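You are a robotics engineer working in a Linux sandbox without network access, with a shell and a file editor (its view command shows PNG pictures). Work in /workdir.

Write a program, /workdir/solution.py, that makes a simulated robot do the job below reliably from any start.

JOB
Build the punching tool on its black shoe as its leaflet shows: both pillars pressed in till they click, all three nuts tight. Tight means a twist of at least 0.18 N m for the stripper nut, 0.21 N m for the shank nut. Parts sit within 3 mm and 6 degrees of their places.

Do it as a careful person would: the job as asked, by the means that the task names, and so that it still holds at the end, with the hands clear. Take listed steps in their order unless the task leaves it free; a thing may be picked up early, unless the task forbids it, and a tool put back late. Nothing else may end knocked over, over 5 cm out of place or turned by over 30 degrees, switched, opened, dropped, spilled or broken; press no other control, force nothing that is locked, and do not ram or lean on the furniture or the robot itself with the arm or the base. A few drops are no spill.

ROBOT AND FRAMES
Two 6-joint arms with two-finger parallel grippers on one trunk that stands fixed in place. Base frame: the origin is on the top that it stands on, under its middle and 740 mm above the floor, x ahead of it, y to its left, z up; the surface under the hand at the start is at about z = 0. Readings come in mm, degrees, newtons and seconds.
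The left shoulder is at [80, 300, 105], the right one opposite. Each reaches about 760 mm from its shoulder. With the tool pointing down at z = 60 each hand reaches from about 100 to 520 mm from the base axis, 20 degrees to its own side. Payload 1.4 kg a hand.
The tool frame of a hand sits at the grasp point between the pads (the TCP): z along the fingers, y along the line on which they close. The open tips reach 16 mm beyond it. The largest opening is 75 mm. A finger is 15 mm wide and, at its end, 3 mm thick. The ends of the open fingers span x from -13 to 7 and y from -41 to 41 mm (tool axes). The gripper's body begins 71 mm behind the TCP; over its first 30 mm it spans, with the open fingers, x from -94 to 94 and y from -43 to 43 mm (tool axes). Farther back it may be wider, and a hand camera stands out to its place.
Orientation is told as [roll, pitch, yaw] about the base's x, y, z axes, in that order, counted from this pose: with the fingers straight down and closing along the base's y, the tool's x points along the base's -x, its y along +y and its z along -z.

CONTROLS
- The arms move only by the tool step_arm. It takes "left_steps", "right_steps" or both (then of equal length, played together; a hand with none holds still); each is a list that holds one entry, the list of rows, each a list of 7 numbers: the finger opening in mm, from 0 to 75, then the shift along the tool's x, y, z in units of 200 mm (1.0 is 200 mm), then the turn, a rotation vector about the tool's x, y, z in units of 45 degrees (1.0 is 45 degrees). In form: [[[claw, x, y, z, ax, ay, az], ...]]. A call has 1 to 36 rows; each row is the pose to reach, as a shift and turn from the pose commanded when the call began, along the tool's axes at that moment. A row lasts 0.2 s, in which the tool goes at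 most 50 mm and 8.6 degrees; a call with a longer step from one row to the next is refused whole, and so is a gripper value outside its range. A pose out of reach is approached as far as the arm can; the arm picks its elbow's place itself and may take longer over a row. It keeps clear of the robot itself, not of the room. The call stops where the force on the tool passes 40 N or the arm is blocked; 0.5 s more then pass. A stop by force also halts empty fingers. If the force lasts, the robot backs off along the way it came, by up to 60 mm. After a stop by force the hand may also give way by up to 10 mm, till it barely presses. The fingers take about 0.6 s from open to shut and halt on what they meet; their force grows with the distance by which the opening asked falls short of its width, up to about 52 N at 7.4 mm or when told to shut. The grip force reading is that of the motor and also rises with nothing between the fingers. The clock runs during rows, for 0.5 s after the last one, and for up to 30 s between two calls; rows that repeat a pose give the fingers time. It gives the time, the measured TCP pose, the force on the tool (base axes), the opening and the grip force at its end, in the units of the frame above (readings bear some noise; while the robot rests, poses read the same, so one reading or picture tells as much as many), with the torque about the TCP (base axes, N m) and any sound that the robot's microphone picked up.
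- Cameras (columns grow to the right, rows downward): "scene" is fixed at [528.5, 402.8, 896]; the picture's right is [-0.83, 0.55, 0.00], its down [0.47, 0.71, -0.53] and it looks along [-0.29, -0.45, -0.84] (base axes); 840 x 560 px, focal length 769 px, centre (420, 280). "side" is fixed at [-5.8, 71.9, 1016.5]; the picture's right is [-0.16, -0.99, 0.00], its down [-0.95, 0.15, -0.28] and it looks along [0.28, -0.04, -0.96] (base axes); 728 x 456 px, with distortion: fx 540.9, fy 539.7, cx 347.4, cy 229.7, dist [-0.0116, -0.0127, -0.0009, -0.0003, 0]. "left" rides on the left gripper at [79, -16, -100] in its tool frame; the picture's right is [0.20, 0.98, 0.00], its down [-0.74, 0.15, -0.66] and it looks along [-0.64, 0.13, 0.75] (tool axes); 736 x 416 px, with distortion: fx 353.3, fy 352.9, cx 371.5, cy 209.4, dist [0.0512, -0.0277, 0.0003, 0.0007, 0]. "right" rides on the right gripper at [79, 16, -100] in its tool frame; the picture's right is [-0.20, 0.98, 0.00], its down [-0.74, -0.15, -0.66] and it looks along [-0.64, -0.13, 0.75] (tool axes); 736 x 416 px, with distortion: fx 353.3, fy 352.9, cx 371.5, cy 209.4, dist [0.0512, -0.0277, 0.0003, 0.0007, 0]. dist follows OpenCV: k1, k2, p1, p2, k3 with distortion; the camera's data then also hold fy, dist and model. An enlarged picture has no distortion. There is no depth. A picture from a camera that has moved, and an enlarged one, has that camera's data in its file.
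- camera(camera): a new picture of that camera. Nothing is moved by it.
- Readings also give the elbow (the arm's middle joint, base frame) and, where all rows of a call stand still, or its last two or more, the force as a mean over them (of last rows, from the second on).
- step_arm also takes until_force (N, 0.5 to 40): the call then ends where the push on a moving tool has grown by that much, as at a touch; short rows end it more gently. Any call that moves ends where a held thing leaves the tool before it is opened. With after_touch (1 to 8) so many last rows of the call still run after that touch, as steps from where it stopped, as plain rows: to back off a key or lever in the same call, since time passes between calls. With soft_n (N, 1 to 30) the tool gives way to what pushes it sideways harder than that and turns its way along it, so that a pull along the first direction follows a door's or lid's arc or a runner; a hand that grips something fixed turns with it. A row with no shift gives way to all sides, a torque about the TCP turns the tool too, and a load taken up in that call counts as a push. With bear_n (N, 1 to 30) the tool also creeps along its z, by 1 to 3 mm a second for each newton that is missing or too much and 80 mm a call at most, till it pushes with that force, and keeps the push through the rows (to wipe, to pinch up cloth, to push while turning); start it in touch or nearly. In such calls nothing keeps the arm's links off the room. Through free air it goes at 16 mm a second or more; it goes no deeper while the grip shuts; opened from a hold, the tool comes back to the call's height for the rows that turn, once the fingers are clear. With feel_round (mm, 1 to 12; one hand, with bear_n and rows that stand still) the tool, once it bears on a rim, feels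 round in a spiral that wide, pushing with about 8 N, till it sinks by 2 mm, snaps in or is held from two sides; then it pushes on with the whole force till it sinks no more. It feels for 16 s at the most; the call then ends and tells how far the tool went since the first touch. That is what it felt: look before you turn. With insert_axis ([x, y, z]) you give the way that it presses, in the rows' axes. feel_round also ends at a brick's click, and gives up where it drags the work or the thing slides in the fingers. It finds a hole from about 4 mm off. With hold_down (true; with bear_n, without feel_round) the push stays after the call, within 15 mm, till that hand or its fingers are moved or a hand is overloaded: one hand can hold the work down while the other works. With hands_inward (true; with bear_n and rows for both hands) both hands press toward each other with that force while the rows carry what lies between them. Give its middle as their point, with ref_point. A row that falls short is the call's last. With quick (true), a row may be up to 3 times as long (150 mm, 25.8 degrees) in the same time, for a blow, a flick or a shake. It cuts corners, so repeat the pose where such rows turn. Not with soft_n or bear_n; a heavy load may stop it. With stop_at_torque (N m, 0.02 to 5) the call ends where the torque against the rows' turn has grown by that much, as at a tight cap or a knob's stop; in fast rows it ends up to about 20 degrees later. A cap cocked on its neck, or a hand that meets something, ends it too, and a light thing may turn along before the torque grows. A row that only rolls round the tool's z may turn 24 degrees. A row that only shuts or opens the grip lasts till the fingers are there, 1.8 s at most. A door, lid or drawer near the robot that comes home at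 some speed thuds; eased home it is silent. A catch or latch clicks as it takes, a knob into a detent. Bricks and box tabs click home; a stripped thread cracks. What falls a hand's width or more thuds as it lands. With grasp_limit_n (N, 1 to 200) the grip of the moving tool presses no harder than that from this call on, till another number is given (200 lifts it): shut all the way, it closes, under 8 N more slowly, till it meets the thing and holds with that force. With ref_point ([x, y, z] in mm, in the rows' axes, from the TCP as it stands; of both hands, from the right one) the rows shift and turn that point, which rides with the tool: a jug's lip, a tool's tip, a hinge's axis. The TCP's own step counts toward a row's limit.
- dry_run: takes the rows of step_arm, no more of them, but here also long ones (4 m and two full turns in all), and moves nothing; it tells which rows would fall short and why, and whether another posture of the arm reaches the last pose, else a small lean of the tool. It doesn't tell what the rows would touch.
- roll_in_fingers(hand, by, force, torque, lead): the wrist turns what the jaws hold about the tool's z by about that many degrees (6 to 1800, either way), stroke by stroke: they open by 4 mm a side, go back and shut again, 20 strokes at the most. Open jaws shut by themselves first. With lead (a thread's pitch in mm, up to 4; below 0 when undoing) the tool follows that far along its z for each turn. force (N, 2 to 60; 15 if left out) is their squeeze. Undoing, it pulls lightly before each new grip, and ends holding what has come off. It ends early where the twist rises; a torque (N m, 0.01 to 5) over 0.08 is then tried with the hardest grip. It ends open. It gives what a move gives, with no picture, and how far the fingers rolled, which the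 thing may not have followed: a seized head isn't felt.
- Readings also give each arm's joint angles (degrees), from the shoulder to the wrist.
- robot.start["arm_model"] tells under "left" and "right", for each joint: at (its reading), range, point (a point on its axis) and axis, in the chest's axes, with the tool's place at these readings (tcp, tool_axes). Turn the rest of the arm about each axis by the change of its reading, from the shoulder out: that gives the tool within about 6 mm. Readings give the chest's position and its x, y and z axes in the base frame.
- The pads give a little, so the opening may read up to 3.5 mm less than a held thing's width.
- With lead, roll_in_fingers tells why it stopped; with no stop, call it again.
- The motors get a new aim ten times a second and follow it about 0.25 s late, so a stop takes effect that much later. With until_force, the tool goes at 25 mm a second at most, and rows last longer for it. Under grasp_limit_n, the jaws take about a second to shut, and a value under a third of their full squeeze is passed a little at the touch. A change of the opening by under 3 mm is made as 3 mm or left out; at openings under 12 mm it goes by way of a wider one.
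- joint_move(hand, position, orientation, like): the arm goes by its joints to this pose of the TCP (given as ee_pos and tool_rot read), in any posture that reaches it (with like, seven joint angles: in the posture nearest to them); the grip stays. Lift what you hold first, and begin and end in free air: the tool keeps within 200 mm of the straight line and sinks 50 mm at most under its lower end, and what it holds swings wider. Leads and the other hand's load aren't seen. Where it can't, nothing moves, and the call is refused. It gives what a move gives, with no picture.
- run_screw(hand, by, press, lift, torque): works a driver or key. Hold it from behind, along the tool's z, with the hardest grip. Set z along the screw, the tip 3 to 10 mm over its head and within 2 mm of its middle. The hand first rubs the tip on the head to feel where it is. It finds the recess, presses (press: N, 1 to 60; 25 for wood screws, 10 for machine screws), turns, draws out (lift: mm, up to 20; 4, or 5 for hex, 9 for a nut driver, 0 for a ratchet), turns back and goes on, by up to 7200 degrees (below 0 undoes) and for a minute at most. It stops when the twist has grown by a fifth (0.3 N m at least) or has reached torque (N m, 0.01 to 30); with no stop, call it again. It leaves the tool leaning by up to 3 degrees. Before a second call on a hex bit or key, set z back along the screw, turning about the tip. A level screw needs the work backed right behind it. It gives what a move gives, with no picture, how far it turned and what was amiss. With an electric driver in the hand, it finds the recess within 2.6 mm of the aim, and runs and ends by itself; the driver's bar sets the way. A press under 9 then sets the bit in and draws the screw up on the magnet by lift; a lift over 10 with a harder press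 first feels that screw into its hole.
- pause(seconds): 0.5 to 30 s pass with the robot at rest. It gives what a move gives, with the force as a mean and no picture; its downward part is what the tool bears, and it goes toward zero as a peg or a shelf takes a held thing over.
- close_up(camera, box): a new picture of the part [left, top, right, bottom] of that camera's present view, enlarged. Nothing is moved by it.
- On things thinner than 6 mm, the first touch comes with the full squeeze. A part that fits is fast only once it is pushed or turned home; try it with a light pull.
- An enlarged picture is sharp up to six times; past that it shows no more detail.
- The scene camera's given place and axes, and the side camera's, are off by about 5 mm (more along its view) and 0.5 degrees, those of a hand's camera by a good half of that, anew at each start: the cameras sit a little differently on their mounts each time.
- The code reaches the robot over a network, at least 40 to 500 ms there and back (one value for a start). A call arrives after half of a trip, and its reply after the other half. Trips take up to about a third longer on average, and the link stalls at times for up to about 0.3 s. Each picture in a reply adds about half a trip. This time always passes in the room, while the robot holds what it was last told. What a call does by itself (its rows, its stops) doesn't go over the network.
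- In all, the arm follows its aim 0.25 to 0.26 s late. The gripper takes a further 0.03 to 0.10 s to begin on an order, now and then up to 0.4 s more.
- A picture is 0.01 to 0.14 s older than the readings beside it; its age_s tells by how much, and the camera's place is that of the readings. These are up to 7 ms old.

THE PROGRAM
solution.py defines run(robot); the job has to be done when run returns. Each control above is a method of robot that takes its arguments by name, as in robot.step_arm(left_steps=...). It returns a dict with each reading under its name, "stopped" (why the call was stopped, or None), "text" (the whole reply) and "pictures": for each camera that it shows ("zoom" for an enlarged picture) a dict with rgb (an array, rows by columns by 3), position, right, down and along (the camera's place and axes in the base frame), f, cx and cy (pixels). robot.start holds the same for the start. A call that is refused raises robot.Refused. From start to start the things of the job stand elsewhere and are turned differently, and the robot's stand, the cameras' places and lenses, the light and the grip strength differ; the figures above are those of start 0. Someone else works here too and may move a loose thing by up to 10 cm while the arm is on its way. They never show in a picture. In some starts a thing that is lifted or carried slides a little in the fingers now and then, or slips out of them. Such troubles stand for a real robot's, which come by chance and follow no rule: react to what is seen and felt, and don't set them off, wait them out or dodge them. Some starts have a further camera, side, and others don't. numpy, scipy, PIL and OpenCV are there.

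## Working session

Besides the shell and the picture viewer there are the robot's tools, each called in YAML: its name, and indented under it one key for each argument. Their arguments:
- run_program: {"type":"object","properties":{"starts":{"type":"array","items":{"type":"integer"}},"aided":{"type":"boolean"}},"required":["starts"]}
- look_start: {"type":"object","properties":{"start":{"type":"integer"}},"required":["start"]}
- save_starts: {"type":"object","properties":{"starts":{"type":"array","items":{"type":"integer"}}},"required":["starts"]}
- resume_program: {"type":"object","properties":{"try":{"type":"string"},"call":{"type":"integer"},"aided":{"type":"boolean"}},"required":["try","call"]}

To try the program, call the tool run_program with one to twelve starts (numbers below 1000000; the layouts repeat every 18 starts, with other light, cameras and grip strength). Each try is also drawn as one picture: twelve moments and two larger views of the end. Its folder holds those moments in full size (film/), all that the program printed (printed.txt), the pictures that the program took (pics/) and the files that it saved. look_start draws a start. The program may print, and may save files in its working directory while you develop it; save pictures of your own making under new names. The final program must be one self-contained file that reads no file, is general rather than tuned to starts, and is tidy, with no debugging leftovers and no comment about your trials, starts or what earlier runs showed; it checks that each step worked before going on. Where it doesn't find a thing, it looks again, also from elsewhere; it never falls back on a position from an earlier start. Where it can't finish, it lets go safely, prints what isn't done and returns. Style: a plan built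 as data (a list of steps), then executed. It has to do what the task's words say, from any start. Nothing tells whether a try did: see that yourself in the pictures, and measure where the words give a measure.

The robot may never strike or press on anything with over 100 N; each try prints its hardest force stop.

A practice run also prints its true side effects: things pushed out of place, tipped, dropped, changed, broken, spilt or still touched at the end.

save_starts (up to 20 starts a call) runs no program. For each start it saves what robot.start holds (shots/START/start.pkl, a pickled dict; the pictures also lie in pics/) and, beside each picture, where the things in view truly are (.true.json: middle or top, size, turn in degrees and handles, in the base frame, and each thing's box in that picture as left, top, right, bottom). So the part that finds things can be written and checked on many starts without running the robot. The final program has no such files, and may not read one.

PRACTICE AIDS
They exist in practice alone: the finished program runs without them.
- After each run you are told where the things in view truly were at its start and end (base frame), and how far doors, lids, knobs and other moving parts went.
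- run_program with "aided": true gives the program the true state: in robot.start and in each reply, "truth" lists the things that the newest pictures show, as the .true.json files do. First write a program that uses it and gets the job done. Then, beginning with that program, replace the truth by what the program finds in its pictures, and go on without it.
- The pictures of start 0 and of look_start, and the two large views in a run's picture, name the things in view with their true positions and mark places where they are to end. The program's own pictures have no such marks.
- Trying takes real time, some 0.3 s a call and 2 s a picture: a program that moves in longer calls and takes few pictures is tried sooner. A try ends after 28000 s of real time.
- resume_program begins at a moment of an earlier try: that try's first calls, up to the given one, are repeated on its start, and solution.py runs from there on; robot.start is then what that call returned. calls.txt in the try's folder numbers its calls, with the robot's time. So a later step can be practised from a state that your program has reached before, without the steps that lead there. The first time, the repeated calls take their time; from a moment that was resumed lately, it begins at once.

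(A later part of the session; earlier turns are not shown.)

```bash
cd /workdir; cat src/a_geom.py src/b_shape.py src/c_parts.py src/d_view.py
```

```text
"""Build the punching tool on its shoe, step by step as its leaflet shows.

Lengths are in mm and angles in radians; a pose is a 4 x 4 matrix in the base frame.
"""
import collections
import contextlib
import copy
import functools
import itertools
import re

import cv2
import numpy as np
from numpy.linalg import inv, norm
from scipy.optimize import least_squares
from scipy.spatial import ConvexHull, KDTree
from scipy.spatial.transform import Rotation

DEG = np.pi / 180
UP = np.array([0., 0., 1.])


class Trouble(Exception):
    """A step did not work out."""


class NoWay(Trouble):
    """A move was not begun, since it is out of reach or blocked."""


class Barred(NoWay):
    """The robot would not make a move that seemed fine. That is noted, so a new plan will go round it."""


def replanning(action):
    """Lets an action begin anew a few times where the robot bars one of its moves."""
    @functools.wraps(action)
    def attempt(*arguments, **options):
        for _ in range(5):
            with contextlib.suppress(Barred):
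                return action(*arguments, **options)
        return action(*arguments, **options)
    return attempt


# ---------------------------------------------------------------- poses

def shift(x=0., y=0., z=0.):
    out = np.zeros(np.broadcast(x, y, z).shape + (4, 4)) + np.eye(4)
    out[..., 0, 3], out[..., 1, 3], out[..., 2, 3] = x, y, z
    return out


def turn(axis, angle):
    """Rotation about the axis 'x', 'y' or 'z'; an array of angles gives a stack of poses."""
    i, j = {'x': (1, 2), 'y': (2, 0), 'z': (0, 1)}[axis]
    out = np.zeros(np.shape(angle) + (4, 4)) + np.eye(4)
    out[..., i, i] = out[..., j, j] = np.cos(angle)
    out[..., j, i] = np.sin(angle)
    out[..., i, j] = -np.sin(angle)
    return out


def pose_of(rotation, position):
    out = np.eye(4)
    out[:3, :3], out[:3, 3] = rotation, position
    return out


def nudge(step):
    """The pose for a step of six numbers: a shift and a rotation vector."""
    return pose_of(cv2.Rodrigues(np.array(step[3:6], float))[0], step[:3])


def step_of(pose):
    return np.r_[pose[:3, 3], Rotation.from_matrix(pose[:3, :3]).as_rotvec()]


def carry(pose, points):
    return points @ np.swapaxes(pose[..., :3, :3], -1, -2) + pose[..., None, :3, 3]


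def unit(vector):
    return vector / (norm(vector, axis=-1, keepdims=True) + 1e-12)


def angle_between(a, b):
    return np.arccos(np.clip(np.sum(unit(a) * unit(b), -1), -1, 1))


def beads(*corners, radius, pitch):
    """Balls (x, y, z, radius) along a line of corners."""
    corners = np.array(corners, float)
    rows = [np.linspace(a, b, 2 + int(norm(b - a) / pitch)) for a, b in zip(corners, corners[1:])]
    points = np.unique(np.vstack(rows), axis=0)
    return np.c_[points, np.full(len(points), radius)]


def swing(a, b):
    """The smallest rotation that takes direction a to direction b."""
    return nudge(np.r_[0, 0, 0, unit(np.cross(a, b)) * angle_between(a, b)])


# ---------------------------------------------------------------- the arms' kinematics

SHOULDERS = {'left': np.array([60., 300., 105.]), 'right': np.array([60., -300., 105.])}
SHOULDER_OUT, UPPER_ARM, FOREARM, WRIST, HAND = 20., 264., (-60., 245.), 74., (44., 0., 166.25)
JOINT_LOW = np.array([-148, -88, 2, -88, -88, -118]) * DEG
JOINT_HIGH = np.array([148, 118, 175, 88, 88, 118]) * DEG
CAMERA_Y = {'left': -16, 'right': 16}
TOOL_DOWN = np.diag([-1., 1., -1., 1.])


def links(base, q):
    """Poses of the turret, upper arm, forearm, wrist, wrist's crossing and tool of the arm on this base."""
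    q = np.moveaxis(np.asarray(q, float), -1, 0)
    turret = base @ turn('z', q[0])
    upper = turret @ shift(x=SHOULDER_OUT) @ turn('y', q[1])
    fore = upper @ shift(z=UPPER_ARM) @ turn('y', q[2])
    wrist = fore @ shift(x=FOREARM[0], z=FOREARM[1]) @ turn('y', q[3])
    crossing = wrist @ shift(z=WRIST) @ turn('x', q[4])
    return turret, upper, fore, wrist, crossing, crossing @ turn('z', q[5]) @ shift(*HAND)


def forward(base, q):
    return links(base, q)[-1]


def joints_for(base, tool):
    """Joint angles (elbow up) for one tool pose or a stack; NaN where it is too far."""
    tool = inv(base) @ tool
    centre = tool[..., :3, 3] - tool[..., :3, :3] @ np.array(HAND)
    heading = np.arctan2(centre[..., 1], centre[..., 0])
    local = turn('z', -heading) @ tool
    pitch = np.arctan2(local[..., 0, 2], local[..., 2, 2]) % (2 * np.pi)
    out = np.hypot(centre[..., 0], centre[..., 1]) - SHOULDER_OUT - WRIST * np.sin(pitch)
    high = centre[..., 2] - WRIST * np.cos(pitch)
    fore = np.hypot(*FOREARM)
    cos = (out ** 2 + high ** 2 - UPPER_ARM ** 2 - fore ** 2) / (2 * UPPER_ARM * fore)
    bend = np.arccos(np.where(abs(cos) <= 1, cos, np.nan))
    lean = np.arctan2(out, high) - np.arctan2(fore * np.sin(bend), UPPER_ARM + fore * cos)
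    elbow = bend + np.arctan2(-FOREARM[0], FOREARM[1])
    return np.stack([heading, lean, elbow, pitch - lean - elbow,
                     -np.arcsin(np.clip(local[..., 1, 2], -1, 1)),
                     np.arctan2(local[..., 1, 0], local[..., 1, 1])], -1)


def joint_room(q):
    """How far the nearest joint is from its end; a stretched elbow and a wrist over the shoulder count as ends."""
    lean, slope, pitch = np.moveaxis(np.cumsum(q[..., 1:4], -1), -1, 0)
    out = (SHOULDER_OUT + UPPER_ARM * np.sin(lean) + FOREARM[0] * np.cos(slope) + FOREARM[1] * np.sin(slope)
           + WRIST * np.sin(pitch))
    room = np.minimum(np.minimum(q - JOINT_LOW, JOINT_HIGH - q).min(-1), (out - 55) / 4 * DEG)
    return np.nan_to_num(np.minimum(room, (q[..., 2] - 24 * DEG) / 2), nan=-1.)


# ---------------------------------------------------------------- shapes

class Shape:
    """A body of cones and convex hulls, with the edges that a camera can see on it."""

    def __init__(self, pitch=2.):
        self.pitch = pitch
        self.cones, self.hulls = [], []
        self.points, self.tangents, self.bulges = np.zeros((0, 3)), np.zeros((0, 3)), np.zeros(0)
        self.corners = np.zeros((0, 3))

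    def add_edge(self, points, tangents, bulge=0.):
        """With a bulge, the points are the middle of a round wire, and its outline is the edge."""
        self.bulges = np.r_[self.bulges, np.full(len(points), bulge)]
        self.points = np.vstack([self.points, points])
        self.tangents = np.vstack([self.tangents, np.broadcast_to(tangents, points.shape)])
        return self

    def spaced(self, a, b):
        count = max(2, int(norm(b - a) / self.pitch))
        return a + np.outer((np.arange(count) + .5) / count, b - a)

    def line(self, *corners):
        corners = np.array(corners, float)
        for a, b in zip(corners, corners[1:]):
            self.add_edge(self.spaced(a, b), unit(b - a))
        return self

    def ring(self, radius, z, x=0., y=0., bulge=0., weight=1):
        angle = np.linspace(0, 2 * np.pi, weight * max(14, int(7 * radius / self.pitch)), endpoint=False)
        cos, sin = np.cos(angle), np.sin(angle)
        return self.add_edge(np.c_[x + radius * cos, y + radius * sin, z + 0 * cos],
                             np.c_[-sin, cos, 0 * cos], bulge)

    def lathe(self, profile, x=0., y=0., rings=None):
        """A turned body from (radius, z) pairs; rings picks the pairs that show as an edge."""
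        for k, (radius, z) in enumerate(profile):
            if rings is None or k in rings:
                self.ring(radius, z, x, y)
            box = [(x + i * radius, y + j * radius, z) for i in (-1, 1) for j in (-1, 1)]
            self.corners = np.vstack([self.corners, box])
        self.cones += [(x, y, z0, r0, z1, r1)
                       for (r0, z0), (r1, z1) in zip(profile, profile[1:]) if z1 > z0]
        return self

    def hull(self, corners):
        corners = np.array(corners, float)
        self.hulls.append(np.unique(ConvexHull(corners).equations.round(5), axis=0))
        self.corners = np.vstack([self.corners, corners])
        return self

    def block(self, low, high, edges=True):
        corners = np.array(list(itertools.product(*zip(low, high))), float)
        for a, b in itertools.combinations(corners, 2):
            if edges and np.sum(a != b) == 1:
                self.line(a, b)
        return self.hull(corners)

    def hides(self, eye, points, swell=0.):
        """Which points the body hides from the eye, all in the body's own frame."""
        hidden = np.zeros(len(points), bool)
        way = eye - points
        with np.errstate(divide='ignore', invalid='ignore'):
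            for planes in self.hulls:
                outside = points @ planes[:, :3].T + planes[:, 3] - swell
                rate = way @ planes[:, :3].T + 1e-9
                cut = -outside / rate
                hidden |= (np.where(rate < 0, cut, 0).max(1).clip(0)
                           < np.where(rate > 0, cut, 1).min(1).clip(None, 1))
            for x, y, z0, r0, z1, r1 in self.cones:
                ends = (np.array([[z0 - swell], [z1 + swell]]) - points[:, 2]) / (way[:, 2] + 1e-9)
                first, last = ends.min(0).clip(0), ends.max(0).clip(None, 1)
                slope = (r1 - r0) / (z1 - z0)
                dx, dy = points[:, 0] - x, points[:, 1] - y
                radius, growth = r0 + swell + slope * (points[:, 2] - z0), slope * way[:, 2]
                a = way[:, 0] ** 2 + way[:, 1] ** 2 - growth ** 2
                b = dx * way[:, 0] + dy * way[:, 1] - radius * growth
                t = np.stack([first, last, np.clip(-b / a, first, last)])
                inside = a * t * t + 2 * b * t + dx * dx + dy * dy - radius ** 2 < 0
                hidden |= (first < last) & inside.any(0)
        return hidden

    def edges(self, eye):
        """Points and tangents of the edges and outlines that are in view of the eye."""
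        points = [self.points + self.bulges[:, None] * unit(np.cross(self.tangents, eye - self.points))]
        tangents = [self.tangents]
        for x, y, z0, r0, z1, r1 in self.cones:
            cos = (r0 + (r1 - r0) * (eye[2] - z0) / (z1 - z0)) / (np.hypot(eye[0] - x, eye[1] - y) + 1e-9)
            for sign in (-1, 1) if abs(cos) < 1 and z1 - z0 > 2.5 else ():
                angle = np.arctan2(eye[1] - y, eye[0] - x) + sign * np.arccos(cos)
                a, b = (np.array([x + r * np.cos(angle), y + r * np.sin(angle), z])
                        for r, z in ((r0, z0), (r1, z1)))
                points.append(self.spaced(a, b))
                tangents.append(np.broadcast_to(unit(b - a), points[-1].shape))
        points, tangents = np.vstack(points), np.vstack(tangents)
        seen = ~self.hides(eye, points, -.2)
        return points[seen], tangents[seen]

    def distance(self, points):
        """Distance of the points from the body (a lower bound near corners), below 0 inside."""
        out = np.full(points.shape[:-1], np.inf)
        for planes in self.hulls:
            out = np.minimum(out, (points @ planes[:, :3].T + planes[:, 3]).max(-1))
        for x, y, z0, r0, z1, r1 in self.cones:
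            radial = np.hypot(points[..., 0] - x, points[..., 1] - y) - max(r0, r1)
            axial = abs(points[..., 2] - (z0 + z1) / 2) - (z1 - z0) / 2
            out = np.minimum(out, np.where((radial > 0) & (axial > 0), np.hypot(radial, axial),
                                           np.maximum(radial, axial)))
        return out


# ---------------------------------------------------------------- the things, as measured

SHOE_TOP, STUD_Y, BORE_X = 20., 30., 55.


def shoe_shape():
    shape = Shape(2.5).block((-75, -45, 0), (75, 45, SHOE_TOP)).ring(14, SHOE_TOP)
    for sign in (-1, 1):
        shape.ring(8.2, SHOE_TOP, sign * BORE_X)
        shape.lathe([(7, SHOE_TOP), (7, 34), (3, 34), (3, 53.5), (2, 55)], 0, sign * STUD_Y, (1, 4))
    return shape


def bar_shape():
    shape = Shape().block((-43, -13, 0), (43, 13, 10)).ring(4.5, 10)
    return shape.ring(3.7, 10, -STUD_Y).ring(3.7, 10, STUD_Y)


def plate_shape():
    shape = Shape(2.5).block((-75, -22, 0), (75, 22, 16)).lathe([(9.5, 16), (9.5, 26)], rings=(1,))
    return shape.ring(5.6, 26).ring(8.3, 16, -BORE_X).ring(8.3, 16, BORE_X)


def nut_shape():
    """The edge of its boss counts most, since only that tells its underside from its top."""
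    shape = Shape(1.5).lathe([(7.9, 0), (7.9, 4.6), (12.85, 4.6), (12.85, 13.5), (12.4, 14)], rings=(1, 2, 4))
    return shape.ring(3.9, 14).ring(4.3, 0).ring(7.9, 0, weight=4)


def spring_shape():
    shape = Shape(1.5).lathe([(13, 3.5), (13, 41)], rings=())
    shape.corners[:, 2] = np.repeat([0, 44], 4)
    for z, bulge in itertools.product((3.5, 41.2), (-2, 2)):
        shape.ring(10.85, z, bulge=bulge)
    return shape


def rack_shape():
    return Shape(2.5).block((-71, -20, 0), (71, 20, 34)).ring(8.7, 34, -48).ring(8.7, 34, 48)


def leaflet_shape(half):
    face = [(0, -half, 0), (0, half, 0), (150, half, 265), (150, -half, 265)]
    return Shape(8.).line(*face, face[0]).hull(face + [(193, -half, 0), (193, half, 0)])


@functools.cache
def hand_shape(opening):
    """The two fingers and the gripper's body in the tool frame, with the fingers' outlines."""
    shape = Shape(1.5)
    for sign in (-1, 1):
        def at(*corners):
            return [(x, sign * (y + opening / 2), z) for x, y, z in corners]
        shape.line(*at((7, 23, -50), (6.8, 7.2, -11.5), (6.3, 2.7, 16), (6.3, 0, 16),
                       (-5.7, 0, 16), (-25.8, 0, -10), (-43.2, 0, -35)))
        middle = [(6.8, 0, -11.5), (6.8, 7.2, -11.5), (-27, 0, -11.5), (-27, 7.2, -11.5)]
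        upper = [(7, 0, -50), (7, 23, -50), (-60, 0, -50), (-60, 23, -50)]
        shape.hull(at((6.3, 0, 16), (6.3, 2.7, 16), (-5.7, 0, 16), (-5.7, 2.7, 16), *middle))
        shape.hull(at(*middle, *upper))
        shape.hull(at(*upper, *itertools.product((7, -94), (0, 25), (-60, -72))))
    return shape.block((-94, -45, -100), (10, 45, -64), edges=False)


# colours: (brightness, redness, yellowness), as logarithms against the grey table
BLACK, STEEL, PAPER, WOOD = (-.95, 0, -.04), (.15, 0, .02), (.45, .02, .05), (0, .25, .36)
RED, ORANGE, YELLOW = (-.6, .88, .07), (-.2, .49, .46), (-.15, .22, .82)


class Kind:
    """What all things of one sort share. Their frame stands at the foot, with z up when fitted.

    grips: (height on the axis, width there, how far the fingertips reach past that point).
    asides: how far from the first grip a long part may also be held, though only to lay it down elsewhere.
    lying: (height of the axis at the foot, its slope) for a round part on its side; lies: it is laid out so.
    overturns: it may land on its head when it falls.
    drop: from how far above its seat it may be let go. knurl: the height at which a nut's rim begins.
    """

    def __init__(self, name, shape, colour=None, mass=0., grips=(), lying=None, asides=(), lies=False,
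                 overturns=False, foot=0., drop=3., knurl=0.):
        self.name, self.shape, self.colour, self.mass = name, shape, colour, mass
        self.grips, self.asides, self.drop, self.knurl = grips, asides, drop, knurl
< truncated lines 350-356 >
....standing] + [self.lying] * bool(lying) + [overturned] * overturns
        self.usual = self.lying if lies else self.standing


SHOE = Kind('shoe', shoe_shape(), BLACK)
RACK = Kind('rack', rack_shape(), WOOD)
LEAFLET = Kind('leaflet', leaflet_shape(210), PAPER)
DIE = Kind('die', Shape(1.5).lathe([(14, 0), (14, 21), (13, 22)]).ring(4.2, 22),
           STEEL, .09, [(17.5, 27, 5)], (13.5, 0))
BAR = Kind('stripper bar', bar_shape(), ORANGE, .17, [(5.5, 26, 4)], asides=(-34, -18, 18, 34))
NUT = Kind('stripper nut', nut_shape(), YELLOW, .04, [(8, 25, 5)], (12.6, 0), overturns=True, drop=1.7, knurl=4.5)
PILLAR = Kind('pillar', Shape(1.5).lathe([(8, 0), (8, 14), (13, 14), (13, 18), (8.1, 18), (8.1, 93.5), (6, 99)],
                                         rings=(0, 2, 3, 4, 6)),
              STEEL, .17, [(48, 16, 7), (62, 16, 7), (78, 16, 7)], (14.2, 3.8), asides=(-42, -20, 40), lies=True)
SPRING = Kind('spring', spring_shape(), YELLOW, .04, [(28, 25, 7)], (12.5, 0), drop=5)
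PLATE = Kind('punch plate', plate_shape(), RED, .22, [(7.5, 44, 5.5)], asides=(-34, -18, 18, 34))
PUNCH = Kind('punch', Shape(1.).lathe([(4, 0), (4, 11), (5, 11), (5, 55), (7.55, 55), (7.55, 64), (6.8, 65)],
                                      rings=(4, 5, 6)), STEEL, .04, [(61, 15, 4.5)], (4, -3.6), foot=4, drop=6)
SHANK = Kind('shank nut', Shape(1.5).lathe([(15, 0), (15, 23), (13.5, 24.5), (9.5, 24.5), (9.5, 43.2), (8.5, 44.2)],
                                           rings=(0, 1, 2, 4, 5)).ring(11.2, 0),
             BLACK, .12, [(14, 29, 7), (37, 18, 7)], (14.5, 0), lies=True, overturns=True, drop=1.7, knurl=11)
POLE = Kind('camera pole', Shape(9.).lathe([(52, 0), (52, 45), (42, 45), (42, 80), (24, 80), (24, 900)]))
FOOT = Kind('foot of an arm', Shape(9.).block((-40, -102, 0), (40, 102, 6)).lathe([(48, 0), (48, 140)]))
BACKDROP = Kind('row in which leaflets may stand', leaflet_shape(900))
WALL = Kind('wall behind the leaflets', Shape().block((0, -900, 0), (99, 1200, 900), edges=False))
SIDE_FENCE = Kind('end of the work place', Shape().block((-400, -99, 0), (900, 0, 700), edges=False))
NEXT_JOB = Kind('things before the next leaflet', Shape().block((-272, -240, 0), (-112, 150, 22), edges=False))
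UNSEEN = Kind('room of parts not yet seen', Shape().block((130, -520, 0), (600, 420, 70), edges=False))


class Thing:
    def __init__(self, kind, pose):
        self.kind, self.pose = kind, pose
        self.seat = None  # its pose in the shoe's frame, once it is fitted
        self.fast = False  # it has clicked in or is screwed tight
        self.propped = False  # it rests on something other than the table
        self.trust = 0.  # by how much another pose has to fit better to replace the measured one

    @property
    def middle(self):
        return self.pose[:3, :3] @ self.kind.middle + self.pose[:3, 3]

    @property
    def corners(self):
        return carry(self.pose, self.kind.shape.corners)

    @property
    def on_its_side(self):
        return abs(self.pose[2, 2]) < .9

    def overlaps(self, things):
        return gaps((self.corners + 2 * self.middle) / 3, 0., things).min() < 0


# ---------------------------------------------------------------- pictures and fitting shapes to them

class Lens:
    """A camera without its picture. pose is the camera's: x right, y down, z ahead."""

    def __init__(self, picture):
        self.f, self.centre = picture['f'], np.array([picture['cx'], picture['cy']]) - .5
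        self.size = np.array(picture['rgb'].shape[1::-1])
        axes = np.array([picture['right'], picture['down'], picture['along']]).T
        self.pose = self.given = pose_of(Rotation.from_matrix(axes).as_matrix(), picture['position'])
        self.screens = []  # (shape, its pose from the camera, margin) of the robot's own parts

    def project(self, points):
        """Pixels of points that are given in the camera's frame."""
        return self.f * points[..., :2] / np.maximum(points[..., 2:], 1.) + self.centre

    def box_round(self, points, margin):
        """The part of the picture, for a close-up, that holds the points and margin mm round them."""
        pixels = self.project(points)
        low, high = pixels.min(0).clip(0, self.size), pixels.max(0).clip(0, self.size)
        span = high - low + 2 * margin * self.f / max(np.median(points[:, 2]), 50)
        half = self.size / 2 * np.clip((span / self.size).max(), 1 / 6, 1)
        middle = ((low + high) / 2).clip(half, self.size - half)
        return np.rint(np.r_[middle - half, middle + half]).astype(int).tolist()

    def shows(self, points, screens=(), border=3, whole=False):
        pixels = self.project(points)
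        seen = (points[:, 2] > 10) & ((pixels > border) & (pixels < self.size - 1 - border)).all(1)
        for shape, pose, margin in () if whole else [*self.screens, *screens]:
            if seen.any():
                back = inv(pose)
                seen[seen] = ~shape.hides(back[:3, 3], carry(back, points[seen]), margin)
        return seen

    def outline(self, shape, pose, screens=(), whole=False):
        """The visible edge points of a shape at a pose (from the camera), their pixels and normals."""
        points, tangents = shape.edges(inv(pose)[:3, 3])
        ahead = carry(pose, points)
        seen = slice(None) if whole else self.shows(ahead, screens)
        points, ahead, tangents = points[seen], ahead[seen], tangents[seen] @ pose[:3, :3].T
        along = tangents[:, :2] - ahead[:, :2] * tangents[:, 2:] / ahead[:, 2:]
        keep = norm(along, axis=1) > .25
        return points[keep], ahead[keep], unit(along[keep, ::-1] * [-1, 1])


def cells_of(pixels, scale, chart):
    """Rows and columns of the pixels in a chart that has cells of scale x scale pixels and a rim of one cell."""
    cells = np.rint((pixels - scale // 2) / scale + 1).astype(int)
    return cells[..., 1].clip(0, chart.shape[0] - 1), cells[..., 0].clip(0, chart.shape[1] - 1)


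class View(Lens):
    """One picture, free of distortion."""

    def __init__(self, picture):
        super().__init__(picture)
        rgb = picture['rgb']
        if picture.get('dist') is not None:
            lens = np.array([[self.f, 0, self.centre[0]], [0, picture['fy'], self.centre[1]], [0, 0, 1]])
            plain = lens.copy()
            plain[1, 1] = self.f
            rgb = cv2.undistort(rgb, lens, np.array(picture['dist'], float), None, plain)
        self.image = np.log(rgb.astype(np.float32) + 14)
        self.answers = {}

    def find_edges(self, pixels, normals, reach):
        """For each pixel, the offset along its normal to the likeliest edge, and that edge's clearness."""
        stride = max(1., reach / 14)
        count = int(np.ceil(reach / stride)) + 3
        image = self.blurred(.6 * round(stride) + .15)
        offsets = np.arange(-count, count + 1) * stride
        grid = (pixels[:, None, None] + offsets[:, None, None] * normals[:, None, None]
                + np.arange(-3, 4)[:, None] * stride * (normals[:, ::-1] * [1, -1])[:, None, None])
        grid = grid.reshape(len(pixels), -1, 2).astype(np.float32)
        samples = cv2.remap(image, grid, None, cv2.INTER_LINEAR, borderMode=cv2.BORDER_REPLICATE)
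        profile = samples.reshape(len(pixels), len(offsets), -1, 3).mean(2)
        slope = norm(profile[:, 2:] - profile[:, :-2], axis=2)
        before, middle, after = slope[:, :-2], slope[:, 1:-1], slope[:, 2:]
        floor = max(.045, 2.2 * np.percentile(slope, 30))
        clear = np.where((middle >= before) & (middle > after), middle ** 2 / (middle ** 2 + floor ** 2), 0)
        offsets = offsets[2:-2]
        best = np.argmax(clear * middle ** .25 * np.exp(-.7 * (offsets / reach) ** 2), 1)
        pick = np.arange(len(pixels)), best
        bend = np.minimum(before[pick] - 2 * middle[pick] + after[pick], -1e-6)
        return offsets[best] + stride * np.clip((before[pick] - after[pick]) / (2 * bend), -.5, .5), clear[pick]

    def blurred(self, sigma):
        if sigma not in self.answers:
            self.answers[sigma] = cv2.GaussianBlur(self.image, (0, 0), sigma)
        return self.answers[sigma]

    def has_colour(self, colour, zoom):
        """A chart of the pixels that have this colour; steel also has to shine out of its surroundings."""
        red, green, blue = cv2.split(self.blurred(1.15))
        tints = np.dstack([green, red - green, green - blue])
        off = tints - np.median(tints[:len(tints) // 2:5, ::5], (0, 1)) - colour
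        same = (abs(off[..., 0]) < .65) & (norm(off[..., 1:], axis=2) < .1 + .3 * norm(colour[1:]))
        if colour is STEEL:
            same &= cv2.morphologyEx(green, cv2.MORPH_TOPHAT, np.ones((int(28 * zoom),) * 2)) > .14
        return np.pad(same.astype(np.float32), 1)

    def edge_maps(self, scale):
        """How clearly an edge runs through each cell of scale x scale pixels, for 8 directions."""
        if ('edges', scale) not in self.answers:
            image = cv2.GaussianBlur(self.image, (0, 0), .55 * scale + .25)
            image = image[scale // 2::scale, scale // 2::scale]
            gx, gy = (cv2.Sobel(image, cv2.CV_32F, k, 1 - k) / 4 for k in (1, 0))
            floor = max(.08, 2.5 * float(np.median(norm(gx, axis=2))))
            maps = []
            for angle in np.arange(8) * np.pi / 8:
                cos, sin = np.float32(np.cos(angle)), np.float32(np.sin(angle))
                across = ((gx * cos + gy * sin) ** 2).sum(2)
                along = ((gy * cos - gx * sin) ** 2).sum(2)
                clear = (across - 2 * along).clip(0) / (across + along + floor ** 2)
                maps.append(np.pad(clear - .5 * cv2.blur(clear, (11, 11)), 1))
            self.answers['edges', scale] = np.array(maps, np.float32)
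        return self.answers['edges', scale]

    def edge_score(self, pixels, normals, scale):
        """Looks up the edge maps; pixels outside the picture count as no edge."""
        direction = np.rint(np.arctan2(normals[..., 1], normals[..., 0]) * 8 / np.pi).astype(int) % 8
        maps = self.edge_maps(scale)
        return maps[direction, *cells_of(pixels, scale, maps[0])]

    def best_slide(self, outlines, reach):
        """The shift in the picture, of up to reach pixels, that lays the outlines best on its edges."""
        pixels = self.project(np.vstack([o[1] for o in outlines]))
        normals = np.vstack([o[2] for o in outlines])
        if len(pixels) < 8:
            return np.zeros(2)
        thin, scale = 1 + len(pixels) // 260, int(np.clip(reach // 22, 2, 6))
        steps = np.arange(-int(reach / scale), int(reach / scale) + 1) * scale
        slides = np.stack(np.meshgrid(steps, steps), -1).reshape(-1, 2)
        score = self.edge_score(pixels[::thin] + slides[:, None], normals[::thin], scale).mean(1)
        return slides[np.argmax(score * (1 - .2 * (norm(slides, axis=1) / reach) ** 2))].astype(float)


class FixedCamera:
    """A camera that stands in the room."""

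    def __init__(self, robot, name):
        self.name, self.lens = name, Lens(robot.start['pictures'][name])
        self.eye = self.lens.given

    def locate(self, view):
        view.pose = self.eye


def sides(pixels):
    """Splits the points of an outline lengthwise into two halves."""
    offsets = pixels - pixels.mean(0)
    return np.array_split(np.argsort(offsets @ np.linalg.svd(offsets, full_matrices=False)[2][1]), 2)


class Sighting:
    """A shape in a view; place(x) gives its pose from the camera for the unknowns x."""

    def __init__(self, view, shape, screens, place):
        self.view, self.shape, self.place, self.screens = view, shape, place, screens
        self.support, self.count = 0., 0  # the share of its outline's points that lie on edges, and their number
        self.weaker_side = 0.  # that share on the side of the outline where it is less

    def outline(self, x):
        return self.view.outline(self.shape, self.place(x), self.screens)

    def equations(self, x, reach, slide=None):
        """Rows of the linearised fit in mm: their gradients, misses and clearness."""
        view, pose = self.view, self.place(x)
        points, ahead, normals = self.outline(x)
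        self.count, self.support, self.weaker_side = len(points), 0., 0.
        if len(points) < 4:
            return np.zeros((0, len(x))), np.zeros(0), np.zeros(0), np.zeros(0)
        size = ahead[:, 2] / view.f
        if slide is None:
            miss, clear = view.find_edges(view.project(ahead), normals, max(2., reach / np.median(size)))
        else:
            miss, clear = normals @ slide, np.ones(len(points))
        push = np.c_[normals, -np.sum(normals * ahead[:, :2], 1) / ahead[:, 2]] @ pose[:3, :3]
        back = inv(pose)
        change = np.array([back @ self.place(x + step) - np.eye(4) for step in np.eye(len(x)) * 1e-5]) * 1e5
        twist = np.c_[change[:, :3, 3], change[:, 2, 1], change[:, 0, 2], change[:, 1, 0]]
        hits = clear * (abs(miss) < np.maximum(1.2, .5 / size))
        self.support, self.weaker_side = hits.mean(), min(hits[side].mean() for side in sides(view.project(ahead)))
        return np.c_[push, np.cross(points, push)] @ twist.T, miss * size, clear, np.hypot(.2, .5 * size)


NARROW = (3., 2., 1.2, .8, .6)
WIDE = (6., 4.5, *NARROW)


def fit(sightings, start, spread, search=0., reaches=NARROW):
    """Moves the unknowns till the shapes lie on the pictures' edges.

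    spread is how uncertain the start is (deviations or a covariance), search how far in mm the
    shapes may lie from it in the pictures. Gives the unknowns and their covariance.
    """
    start = np.array(start, float)
    prior = inv(np.diag(np.square(spread)) if np.ndim(spread) == 1 else spread)
    x, known = start, prior
    for reach in ([None] if search else []) + list(reaches):
        slides = {}
        for view in {s.view for s in sightings} if reach is None else ():
            outlines = [s.outline(x) for s in sightings if s.view is view]
            depths = np.concatenate([o[1][:, 2] for o in outlines])
            if len(depths):
                slides[view] = view.best_slide(outlines, search * view.f / np.median(depths))
        rows = [s.equations(x, reach, slides.get(s.view)) for s in sightings]
        share = np.concatenate([np.full(len(r[1]), 25 / (25 + len(r[1]))) for r in rows])
        gradient, miss, clear, noise = (np.concatenate(column) for column in zip(*rows))
        step = np.zeros(len(x))
        for narrowing in (1., .6, .4, .3):
            scale = np.maximum(noise, (reach or 8.) * narrowing)
            left = miss - gradient @ step
            weight = share * clear / (1 + (left / scale) ** 2) ** 2 / np.maximum(noise, .4 * scale) ** 2
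            known = prior + gradient.T @ (weight[:, None] * gradient)
            step = np.linalg.solve(known, prior @ (start - x) + gradient.T @ (weight * miss))
        x = x + step
    for sighting in sightings:
        sighting.equations(x, .6)
    return x, inv(known)
```

```bash
cd /workdir; sed -n 72,95p src/c_parts.py; cat src/e_arm.py src/f_room.py
```

```text
    """What all things of one sort share. Their frame stands at the foot, with z up when fitted.

    grips: (height on the axis, width there, how far the fingertips reach past that point).
    asides: how far from the first grip a long part may also be held, though only to lay it down elsewhere.
    lying: (height of the axis at the foot, its slope) for a round part on its side; lies: it is laid out so.
    overturns: it may land on its head when it falls.
    drop: from how far above its seat it may be let go. knurl: the height at which a nut's rim begins.
    """

    def __init__(self, name, shape, colour=None, mass=0., grips=(), lying=None, asides=(), lies=False,
                 overturns=False, foot=0., drop=3., knurl=0.):
        self.name, self.shape, self.colour, self.mass = name, shape, colour, mass
        self.grips, self.asides, self.drop, self.knurl = grips, asides, drop, knurl
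        self.round = not shape.hulls
        self.middle = (shape.corners.min(0) + shape.corners.max(0)) / 2
        self.size = np.ptp(shape.corners, axis=0)
        self.standing = shift(z=foot)
        self.lying = lying and shift(-self.middle[2], 0, lying[0]) @ turn('y', np.pi / 2 + lying[1] * DEG)
        overturned = shift(z=self.size[2]) @ turn('x', np.pi)
        self.stances = [self.standing] + [self.lying] * bool(lying) + [overturned] * overturns
        self.usual = self.lying if lies else self.standing


SHOE = Kind('shoe', shoe_shape(), BLACK)


# ---------------------------------------------------------------- driving an arm

FRICTION_LAG = np.array([.15, .2, .25, .25, .2, .17]) * DEG
STIFFNESS = np.array([80, 80, 80, 40, 10, 10])  # N m a radian
PLAY = np.array([.11, 0, 0, 0, 0, 0]) * DEG
ERROR_USUAL = np.r_[np.zeros(6), np.array([0, .05, .3, .2]) * DEG, np.zeros(5)]
ERROR_SPREAD = np.r_[np.array([.5, .7, .7, 2, 2, 2, .04, .05, .2, .2]) * DEG, 7, 7, 2, .6 * DEG, .6 * DEG]
LINK_WEIGHTS = [(1, (0, 0, 130), -11.8 * UP), (2, (-45, 0, 130), -9.8 * UP), (3, (0, 0, 40), -4.4 * UP),
                (4, (0, 0, 20), -3.9 * UP), (5, (-35, 0, -95), -6.9 * UP)]
UPPER_ARM_SHAPE = Shape(99.).lathe([(48, -30), (48, UPPER_ARM + 40)])
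FOREARM_SHAPE = Shape(99.).lathe([(45, -30), (45, FOREARM[1] + 30)], x=-55)


def joint_torques(q, loads):
    """What these loads (link, place on it, force in N) put on each joint, in N m."""
    frames = links(np.eye(4), q)
    out = np.zeros(np.shape(q))
    for link, place, force in loads:
        point = carry(frames[link], np.array([place]))[..., 0, :]
        for joint, axis in enumerate((2, 1, 1, 1, 0, 2)[:link + 1]):
            frame = frames[min(joint, 4)]
            out[..., joint] += np.sum(np.cross(point - frame[..., :3, 3], force) * frame[..., :3, axis], -1) / 1000
    return out


GUARDED_HAND = np.vstack([beads((-84, -36, -69), (-13, -36, -69), (-13, 36, -69), (-84, 36, -69), radius=25, pitch=40),
                          beads((-20, -25, -35), (-20, 25, -35), radius=18, pitch=60),
                          [(-8, -21, 6, 6), (-8, 21, 6, 6), (-44, 0, -140, 21)]])
GUARDED_POLE = np.vstack([[(0, 0, 38, 55)], beads((-2, 0, 80), (-142, 0, 460), radius=32, pitch=35)])
GUARDED_FOOT = beads((0, -75, -95), (0, 75, -95), radius=54, pitch=35)
GUARDED_TURRET = np.vstack([[(25, 0, 0, 48)], beads((0, 0, -90), (0, 0, 27), radius=45, pitch=30)])
GUARDED_UPPER_ARM = beads((-4, 0, 35), (-4, 0, 260), radius=48, pitch=35)


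def guard_room(side, motors):
    """About how many mm the hand has left before the robot stops it short of its own body."""
    def placed(frame, balls):
        return carry(frame, balls[:, :3]), balls[:, 3]

    def apart(one, other):
        squares = sum((one[0][..., :, None, k] - other[0][..., None, :, k]) ** 2 for k in range(3))
        return (np.sqrt(squares) - one[1][:, None] - other[1]).min((-1, -2))

    shoulder = shift(*SHOULDERS[side])
    turret, upper, _, wrist, _, tool = links(shoulder, motors)
    hand = placed(tool, np.vstack([GUARDED_HAND, (78, CAMERA_Y[side], -113, 17)]))
    wrist = placed(wrist, np.array([(0, 0, 45, 42)]))
    trunk = placed(np.eye(4), GUARDED_POLE), placed(turret, GUARDED_TURRET)
    return np.min([apart(*pair) for pair in itertools.product((hand, wrist), trunk)]
                  + [apart(hand, placed(upper, GUARDED_UPPER_ARM)), apart(hand, placed(shoulder, GUARDED_FOOT))], 0)


class Arm:
    """One arm. Its readings are off by errors: six joint offsets, four sags, its base's shift and lean."""

    def __init__(self, robot, name):
        self.robot, self.name = robot, name
        self.errors, self.given_base = ERROR_USUAL, shift(*SHOULDERS[name])
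        self.held = self.grasp = None  # the thing in the fingers, and the way it is held
        self.hold = self.gripped = None  # its pose in the tool frame: as last seen, and as it was gripped
        self.heard = ''
        self.barred = np.zeros((0, 6))  # joint angles that the robot has turned down
        self.motors, self.slack = None, np.zeros(6)  # slack: where the links lie within their gears' play
        self.take_in(robot.start)
        self.aim, self.opening = self.motors, 75.
        self.lens = Lens(robot.start['pictures'][name])
        self.mount = self.given_mount = inv(self.reading) @ self.lens.given

    def take_in(self, reply):
        roll, pitch, yaw = np.radians(reply[self.name + '_tool_rot'])
        self.take_reading(shift(*reply[self.name + '_ee_pos'])
                          @ turn('z', yaw) @ turn('y', pitch) @ turn('x', roll) @ TOOL_DOWN)
        self.width, self.force = reply[self.name + '_width'], np.array(reply[self.name + '_force'])
        self.heard += ' '.join(re.findall('heard: .*', reply.get('text', '')))
        return reply

    def take_reading(self, pose):
        self.reading = pose
        self.turn_motors(joints_for(self.given_base, pose))
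        if self.held:
            self.held.pose = self.tool @ self.hold

    def turn_motors(self, motors):
        if self.motors is not None:
            self.slack = np.clip(self.slack + self.motors - motors, -PLAY, PLAY)
        self.motors = motors

    def error(self, q, errors=None):
        errors = self.errors if errors is None else errors
        return errors[:6] + np.r_[0, errors[6:10], 0] * joint_torques(q, LINK_WEIGHTS)

    def spare(self, q):
        """By how many radians the arm is clear of its ends, its own body and what is barred, at true joint angles."""
        motors = q - self.errors[:6]
        spare = np.array(np.minimum(joint_room(q) + 2 * DEG, joint_room(motors)))
        near = spare > -9 * DEG
        barred = norm(q[near][:, None] - self.barred, axis=2).min(1, initial=9) - 4 * DEG
        spare[near] = np.min([spare[near], barred, (2 + guard_room(self.name, motors[near]) / 3) * DEG], 0)
        return spare

    def base_for(self, errors):
        return self.given_base @ nudge(np.r_[errors[10:], 0])

    @property
    def base(self):
        return self.base_for(self.errors)

    @property
    def joints(self):
        return self.motors + self.slack + self.error(self.motors)

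    @property
    def tool(self):
        return forward(self.base, self.joints)

    @property
    def eye(self):
        return self.tool @ self.mount

    def lens_at(self, q):
        """The hand's camera as it would stand at these joint angles."""
        lens = copy.copy(self.lens)
        lens.pose = forward(self.base, q) @ self.mount
        lens.screens = [(hand_shape(round(self.width)), inv(self.mount), 6.)]
        return lens

    def locate(self, view):
        """Gives a new picture of the hand's camera its true pose."""
        self.take_reading(view.given @ inv(self.given_mount))
        view.pose = self.eye

    def screens(self, camera):
        """The arm's own parts as they may hide things from a camera."""
        frames = inv(camera) @ np.array(links(self.base, self.joints))
        return [(UPPER_ARM_SHAPE, frames[1], 0.), (FOREARM_SHAPE, frames[2], 0.),
                (hand_shape(round(self.width)), frames[5], 1.5)]

    def rows(self, aims, opening):
        """The robot's argument that takes the motors to these angles, row by row."""
        steps = [step_of(pose) for pose in inv(forward(self.base, self.aim)) @ forward(self.base, aims)]
        for before, step in zip(steps, steps[1:]):
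            if norm(step[3:] - before[3:]) > np.pi:
                step[3:] -= 2 * np.pi * unit(step[3:])
        return {self.name + '_steps': [[[float(opening), *(step[:3] / 200).tolist(), *(step[3:] / (45 * DEG)).tolist()]
                                        for step in steps]]}

    def vet(self, aims):
        """Asks the robot, without moving, whether it would go through these motor angles."""
        aims = aims[np.unique(np.linspace(0, len(aims) - 1, 36).round().astype(int))]
        answer = self.robot.dry_run(**self.rows(aims, self.opening))['text']
        short = re.search(r'fall short: rows? (\d+)', answer)
        if short:
            barred = aims[[int(short[1]) - 1] + [-1] * ('no clear posture' in answer)]
            self.barred = np.vstack([self.barred, barred + self.error(barred)])
            raise Barred(f'the {self.name} arm cannot go that way')

    def play(self, aims, opening=None, **options):
        """Sends one row for each set of motor angles."""
        opening = self.opening if opening is None else opening
        reply = self.robot.step_arm(**self.rows(aims, opening), **options)
        for aim in () if reply['stopped'] else aims[:-2]:
            self.turn_motors(aim)
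        self.take_in(reply)
        self.opening = opening
        gave_way = reply['stopped'] or 'out of reach' in reply['text'] or 'bear_n' in options
        self.aim = self.motors if gave_way else aims[-1]
        if self.held and self.width < self.grasp.width - 7:
            raise Trouble(f'the {self.held.kind.name} has slipped out of the fingers')
        return reply

    def aims_for(self, path, stride, swivel=7. * DEG, bearing=0.):
        """Motor angles along a path of true joint angles, at most stride mm and swivel apart.

        They allow for friction and a held part's weight, and let that part or the fingertips bear down by some newtons.
        """
        path = np.array(path)
        path = np.vstack([self.motors + self.slack, path - self.error(path - self.error(path))])
        fine = np.vstack([np.linspace(a, b, 12, endpoint=False) for a, b in zip(path, path[1:])] + [path[-1]])
        poses = forward(self.base, fine)
        moves = inv(poses[:-1]) @ poses[1:]
        effort = np.maximum(norm(moves[:, :3, 3], axis=1) / stride,
                            Rotation.from_matrix(moves[:, :3, :3]).magnitude() / swivel)
        effort = np.r_[0, np.cumsum(effort + 1e-9)]
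        marks = np.linspace(0, effort[-1], int(effort[-1] * 1.04) + 2)[1:]
        aims = np.stack([np.interp(marks, effort, column) for column in fine.T], 1)
        point = carry(self.hold, self.held.kind.middle[None])[0] if self.held else (0, 0, 16)
        weight = 9.8 * self.held.kind.mass if self.held else 0.
        droop = joint_torques(aims, [(5, point, (bearing - weight) * UP)]) / STIFFNESS
        return aims - droop + (FRICTION_LAG + PLAY) * np.tanh(np.diff(aims, axis=0, prepend=path[:1]) / (.05 * DEG))

    def follow(self, path, stride, opening=None):
        """Goes along true joint angles in free air. A miss at the end shows how the robot's command has drifted."""
        if opening is not None and abs(opening - self.opening) > 1:
            self.grip(opening)
        aims = self.aims_for(path, stride)
        self.vet(aims)
        for first in range(0, len(aims), 36):
            reply = self.play(aims[first:first + 36])
            if reply['stopped'] or abs(self.motors - aims[:first + 36][-1]).max() > 4 * DEG:
                self.reset_aim()
                raise Trouble(f"the {self.name} arm was stopped on its way ({reply['stopped']})")
        self.aim = self.aim + .6 * np.clip(self.joints - path[-1], -DEG, DEG)

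    def line_to(self, goal):
        """True joint angles along the straight way to a tool pose."""
        start = self.tool
        step = step_of(inv(start) @ goal)
        count = 1 + int(norm(step[:3]) / 12 + norm(step[3:]) / .15)
        path = joints_for(self.base, np.array([start @ nudge(step * k / count) for k in range(1, count + 1)]))
        if not (self.spare(path) > min(self.spare(self.joints), 0) - 1.5 * DEG).all():
            raise NoWay(f'the {self.name} arm cannot reach along its way')
        return path

    def slide(self, goal, stride=15.):
        self.follow(self.line_to(goal), stride)

    def draw_off(self, goal, stride):
        """Slides towards a pose in free air, as far as the arm can."""
        start = self.tool
        for share in (1, .75, .5, .25):
            with contextlib.suppress(NoWay):
                return self.slide(start @ nudge(share * step_of(inv(start) @ goal)), stride)

    def grip(self, opening, **options):
        return self.play(self.aim[None], opening, **options)

    def reset_aim(self):
        """After a touch the robot's command is unknown; a move by joints to where it stands sets it."""
        angles = Rotation.from_matrix((self.reading @ TOOL_DOWN)[:3, :3]).as_euler('xyz', degrees=True)
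        self.aim = self.motors
        with contextlib.suppress(self.robot.Refused):
            self.take_in(self.robot.joint_move(hand=self.name, position=self.reading[:3, 3].tolist(),
                                               orientation=angles.tolist()))


# ---------------------------------------------------------------- keeping clear of things

@functools.cache
def hand_balls(side, *openings):
    """Balls that fill the fingers at each of these openings, the gripper and its camera, in the tool frame."""
    finger = np.vstack([
        beads((4, 4, -10), (5, 1.4, 14.6), (-4.4, 1.4, 14.6), (-24, 1.4, -10), (-31, 1.4, -20), radius=1.4, pitch=5),
        beads((5, 6, -11), (5, 3.6, 2), (-14, 3.6, 2), (-25, 6, -11), radius=1.4, pitch=7),
        beads((2, 6, -22), (-30, 6, -22), radius=5.5, pitch=9),
        beads((0, 9, -36), (-40, 9, -36), radius=8.5, pitch=12),
        beads((-3, 12, -54), (-62, 12, -54), radius=13, pitch=16)])
    finger = np.vstack([finger + [0, opening / 2, 0, 0] for opening in openings])
    eye = CAMERA_Y[side]
    body = [beads((-82, y, z), (-2, y, z), radius=18, pitch=20) for y in (-31, 0, 31) for z in (-74, -92)]
    return np.vstack([finger, finger * [1, -1, 1, 1], *body, [(84, eye, -107, 25)],
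                      beads((-10, 0, -125), (70, eye, -115), radius=15, pitch=20),
                      beads((-44, 0, -120), (-44, 0, -166), radius=42, pitch=30)])


ARM_BALLS = [(1, beads((0, 0, 165), (0, 0, UPPER_ARM), radius=48, pitch=50)),
             (2, beads((-45, 0, 0), (FOREARM[0], 0, FOREARM[1]), radius=42, pitch=50)),
             (3, np.array([(0, 0, 45, 50.)]))]


def load_balls(kind):
    """Balls that fill a part, in its own frame."""
    half = kind.size / 2
    if kind.round:
        radius = min(half[0], half[2])
        return beads((0, 0, radius / 2), (0, 0, 2 * kind.middle[2] - radius / 2), radius=half[0], pitch=8)
    edge = min(half[2], 8)
    x, y = half[:2] - edge / 2
    return beads((x, y, edge), (-x, y, edge), (-x, -y, edge), (x, -y, edge), (x, y, edge), radius=edge, pitch=14)


def body_balls(arm, q, *openings, load=None):
    """Centres and radii of the balls that fill an arm at joint angles q; load is (kind, hold)."""
    frames = links(arm.base, q)
    groups = [(frames[k], balls) for k, balls in [(5, hand_balls(arm.name, *map(round, openings))), *ARM_BALLS]]
    if load:
        groups.append((frames[5] @ load[1], load_balls(load[0])))
    return (np.concatenate([carry(frame, balls[:, :3]) for frame, balls in groups], -2),
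            np.concatenate([balls[:, 3] for _, balls in groups]))


def gaps(centres, radii, things, cap=30.):
    """For each ball its distance from the nearest of the things, up to cap."""
    radii = np.broadcast_to(radii, centres.shape[:-1])
    out = np.full(radii.shape, cap)
    flat, reach = centres.reshape(-1, 3), radii.max() + cap
    low, high = flat.min(0) - reach, flat.max(0) + reach
    for thing in things:
        corners = thing.corners
        first, last = corners.min(0), corners.max(0)
        if (first < high).all() and (last > low).all():
            near = (np.maximum(first - centres, centres - last).max(-1) < radii + cap)
            gap = thing.kind.shape.distance(carry(inv(thing.pose), centres[near])) - radii[near]
            out[near] = np.minimum(out[near], gap)
    return out


def find_way(arm, goal, room, rng, margin=14.):
    """Joint angles to pass on the way to a goal so that room(path) keeps a margin, save near the ends."""
    start = arm.joints
    ends = room(np.array([start, goal])) - 1.5

    def clear(a, b):
        path = np.linspace(a, b, 3 + int(abs(b - a).max() / (2.2 * DEG)))
        need = np.minimum(margin, np.minimum(ends[0] + 2 * margin * abs(path - start).max(1),
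                                             ends[1] + 2 * margin * abs(path - goal).max(1)))
        return all((room(path[k::3]) >= need[k::3]).all() for k in (1, 2, 0))

    if clear(start, goal):
        return [goal]
    trees = [[[start]], [[goal]]]
    for attempt in range(250):
        grown, other = trees[attempt % 2], trees[1 - attempt % 2]
        branch = grown[rng.integers(len(grown)) if attempt > 12 else 0]
        span = rng.uniform(.3, 1.) * (1 + attempt / 60)
        via = (branch[-1] + rng.uniform(0, .5) * (other[0][0] - branch[-1])
               + span * (np.array([0, -14, -6, 0, 0, 0]) + rng.normal(size=6) * [5, 7, 9, 12, 8, 10]) * DEG)
        via = via.clip(JOINT_LOW + 6 * DEG, JOINT_HIGH - 6 * DEG)
        if not clear(branch[-1], via):
            continue
        grown.append(branch + [via])
        for twig in sorted(other, key=lambda twig: len(twig) + norm(twig[-1] - via))[:3]:
            if clear(via, twig[-1]):
                way = (grown[-1] + twig[::-1])[::1 if attempt % 2 == 0 else -1]
                for k in range(len(way) - 2, 0, -1):
                    if clear(way[k - 1], way[k + 1]):
                        del way[k]
                return way[1:]
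    if margin > 10:
        return find_way(arm, goal, room, rng, margin / 2)
    raise NoWay('no clear way for the arm')
```

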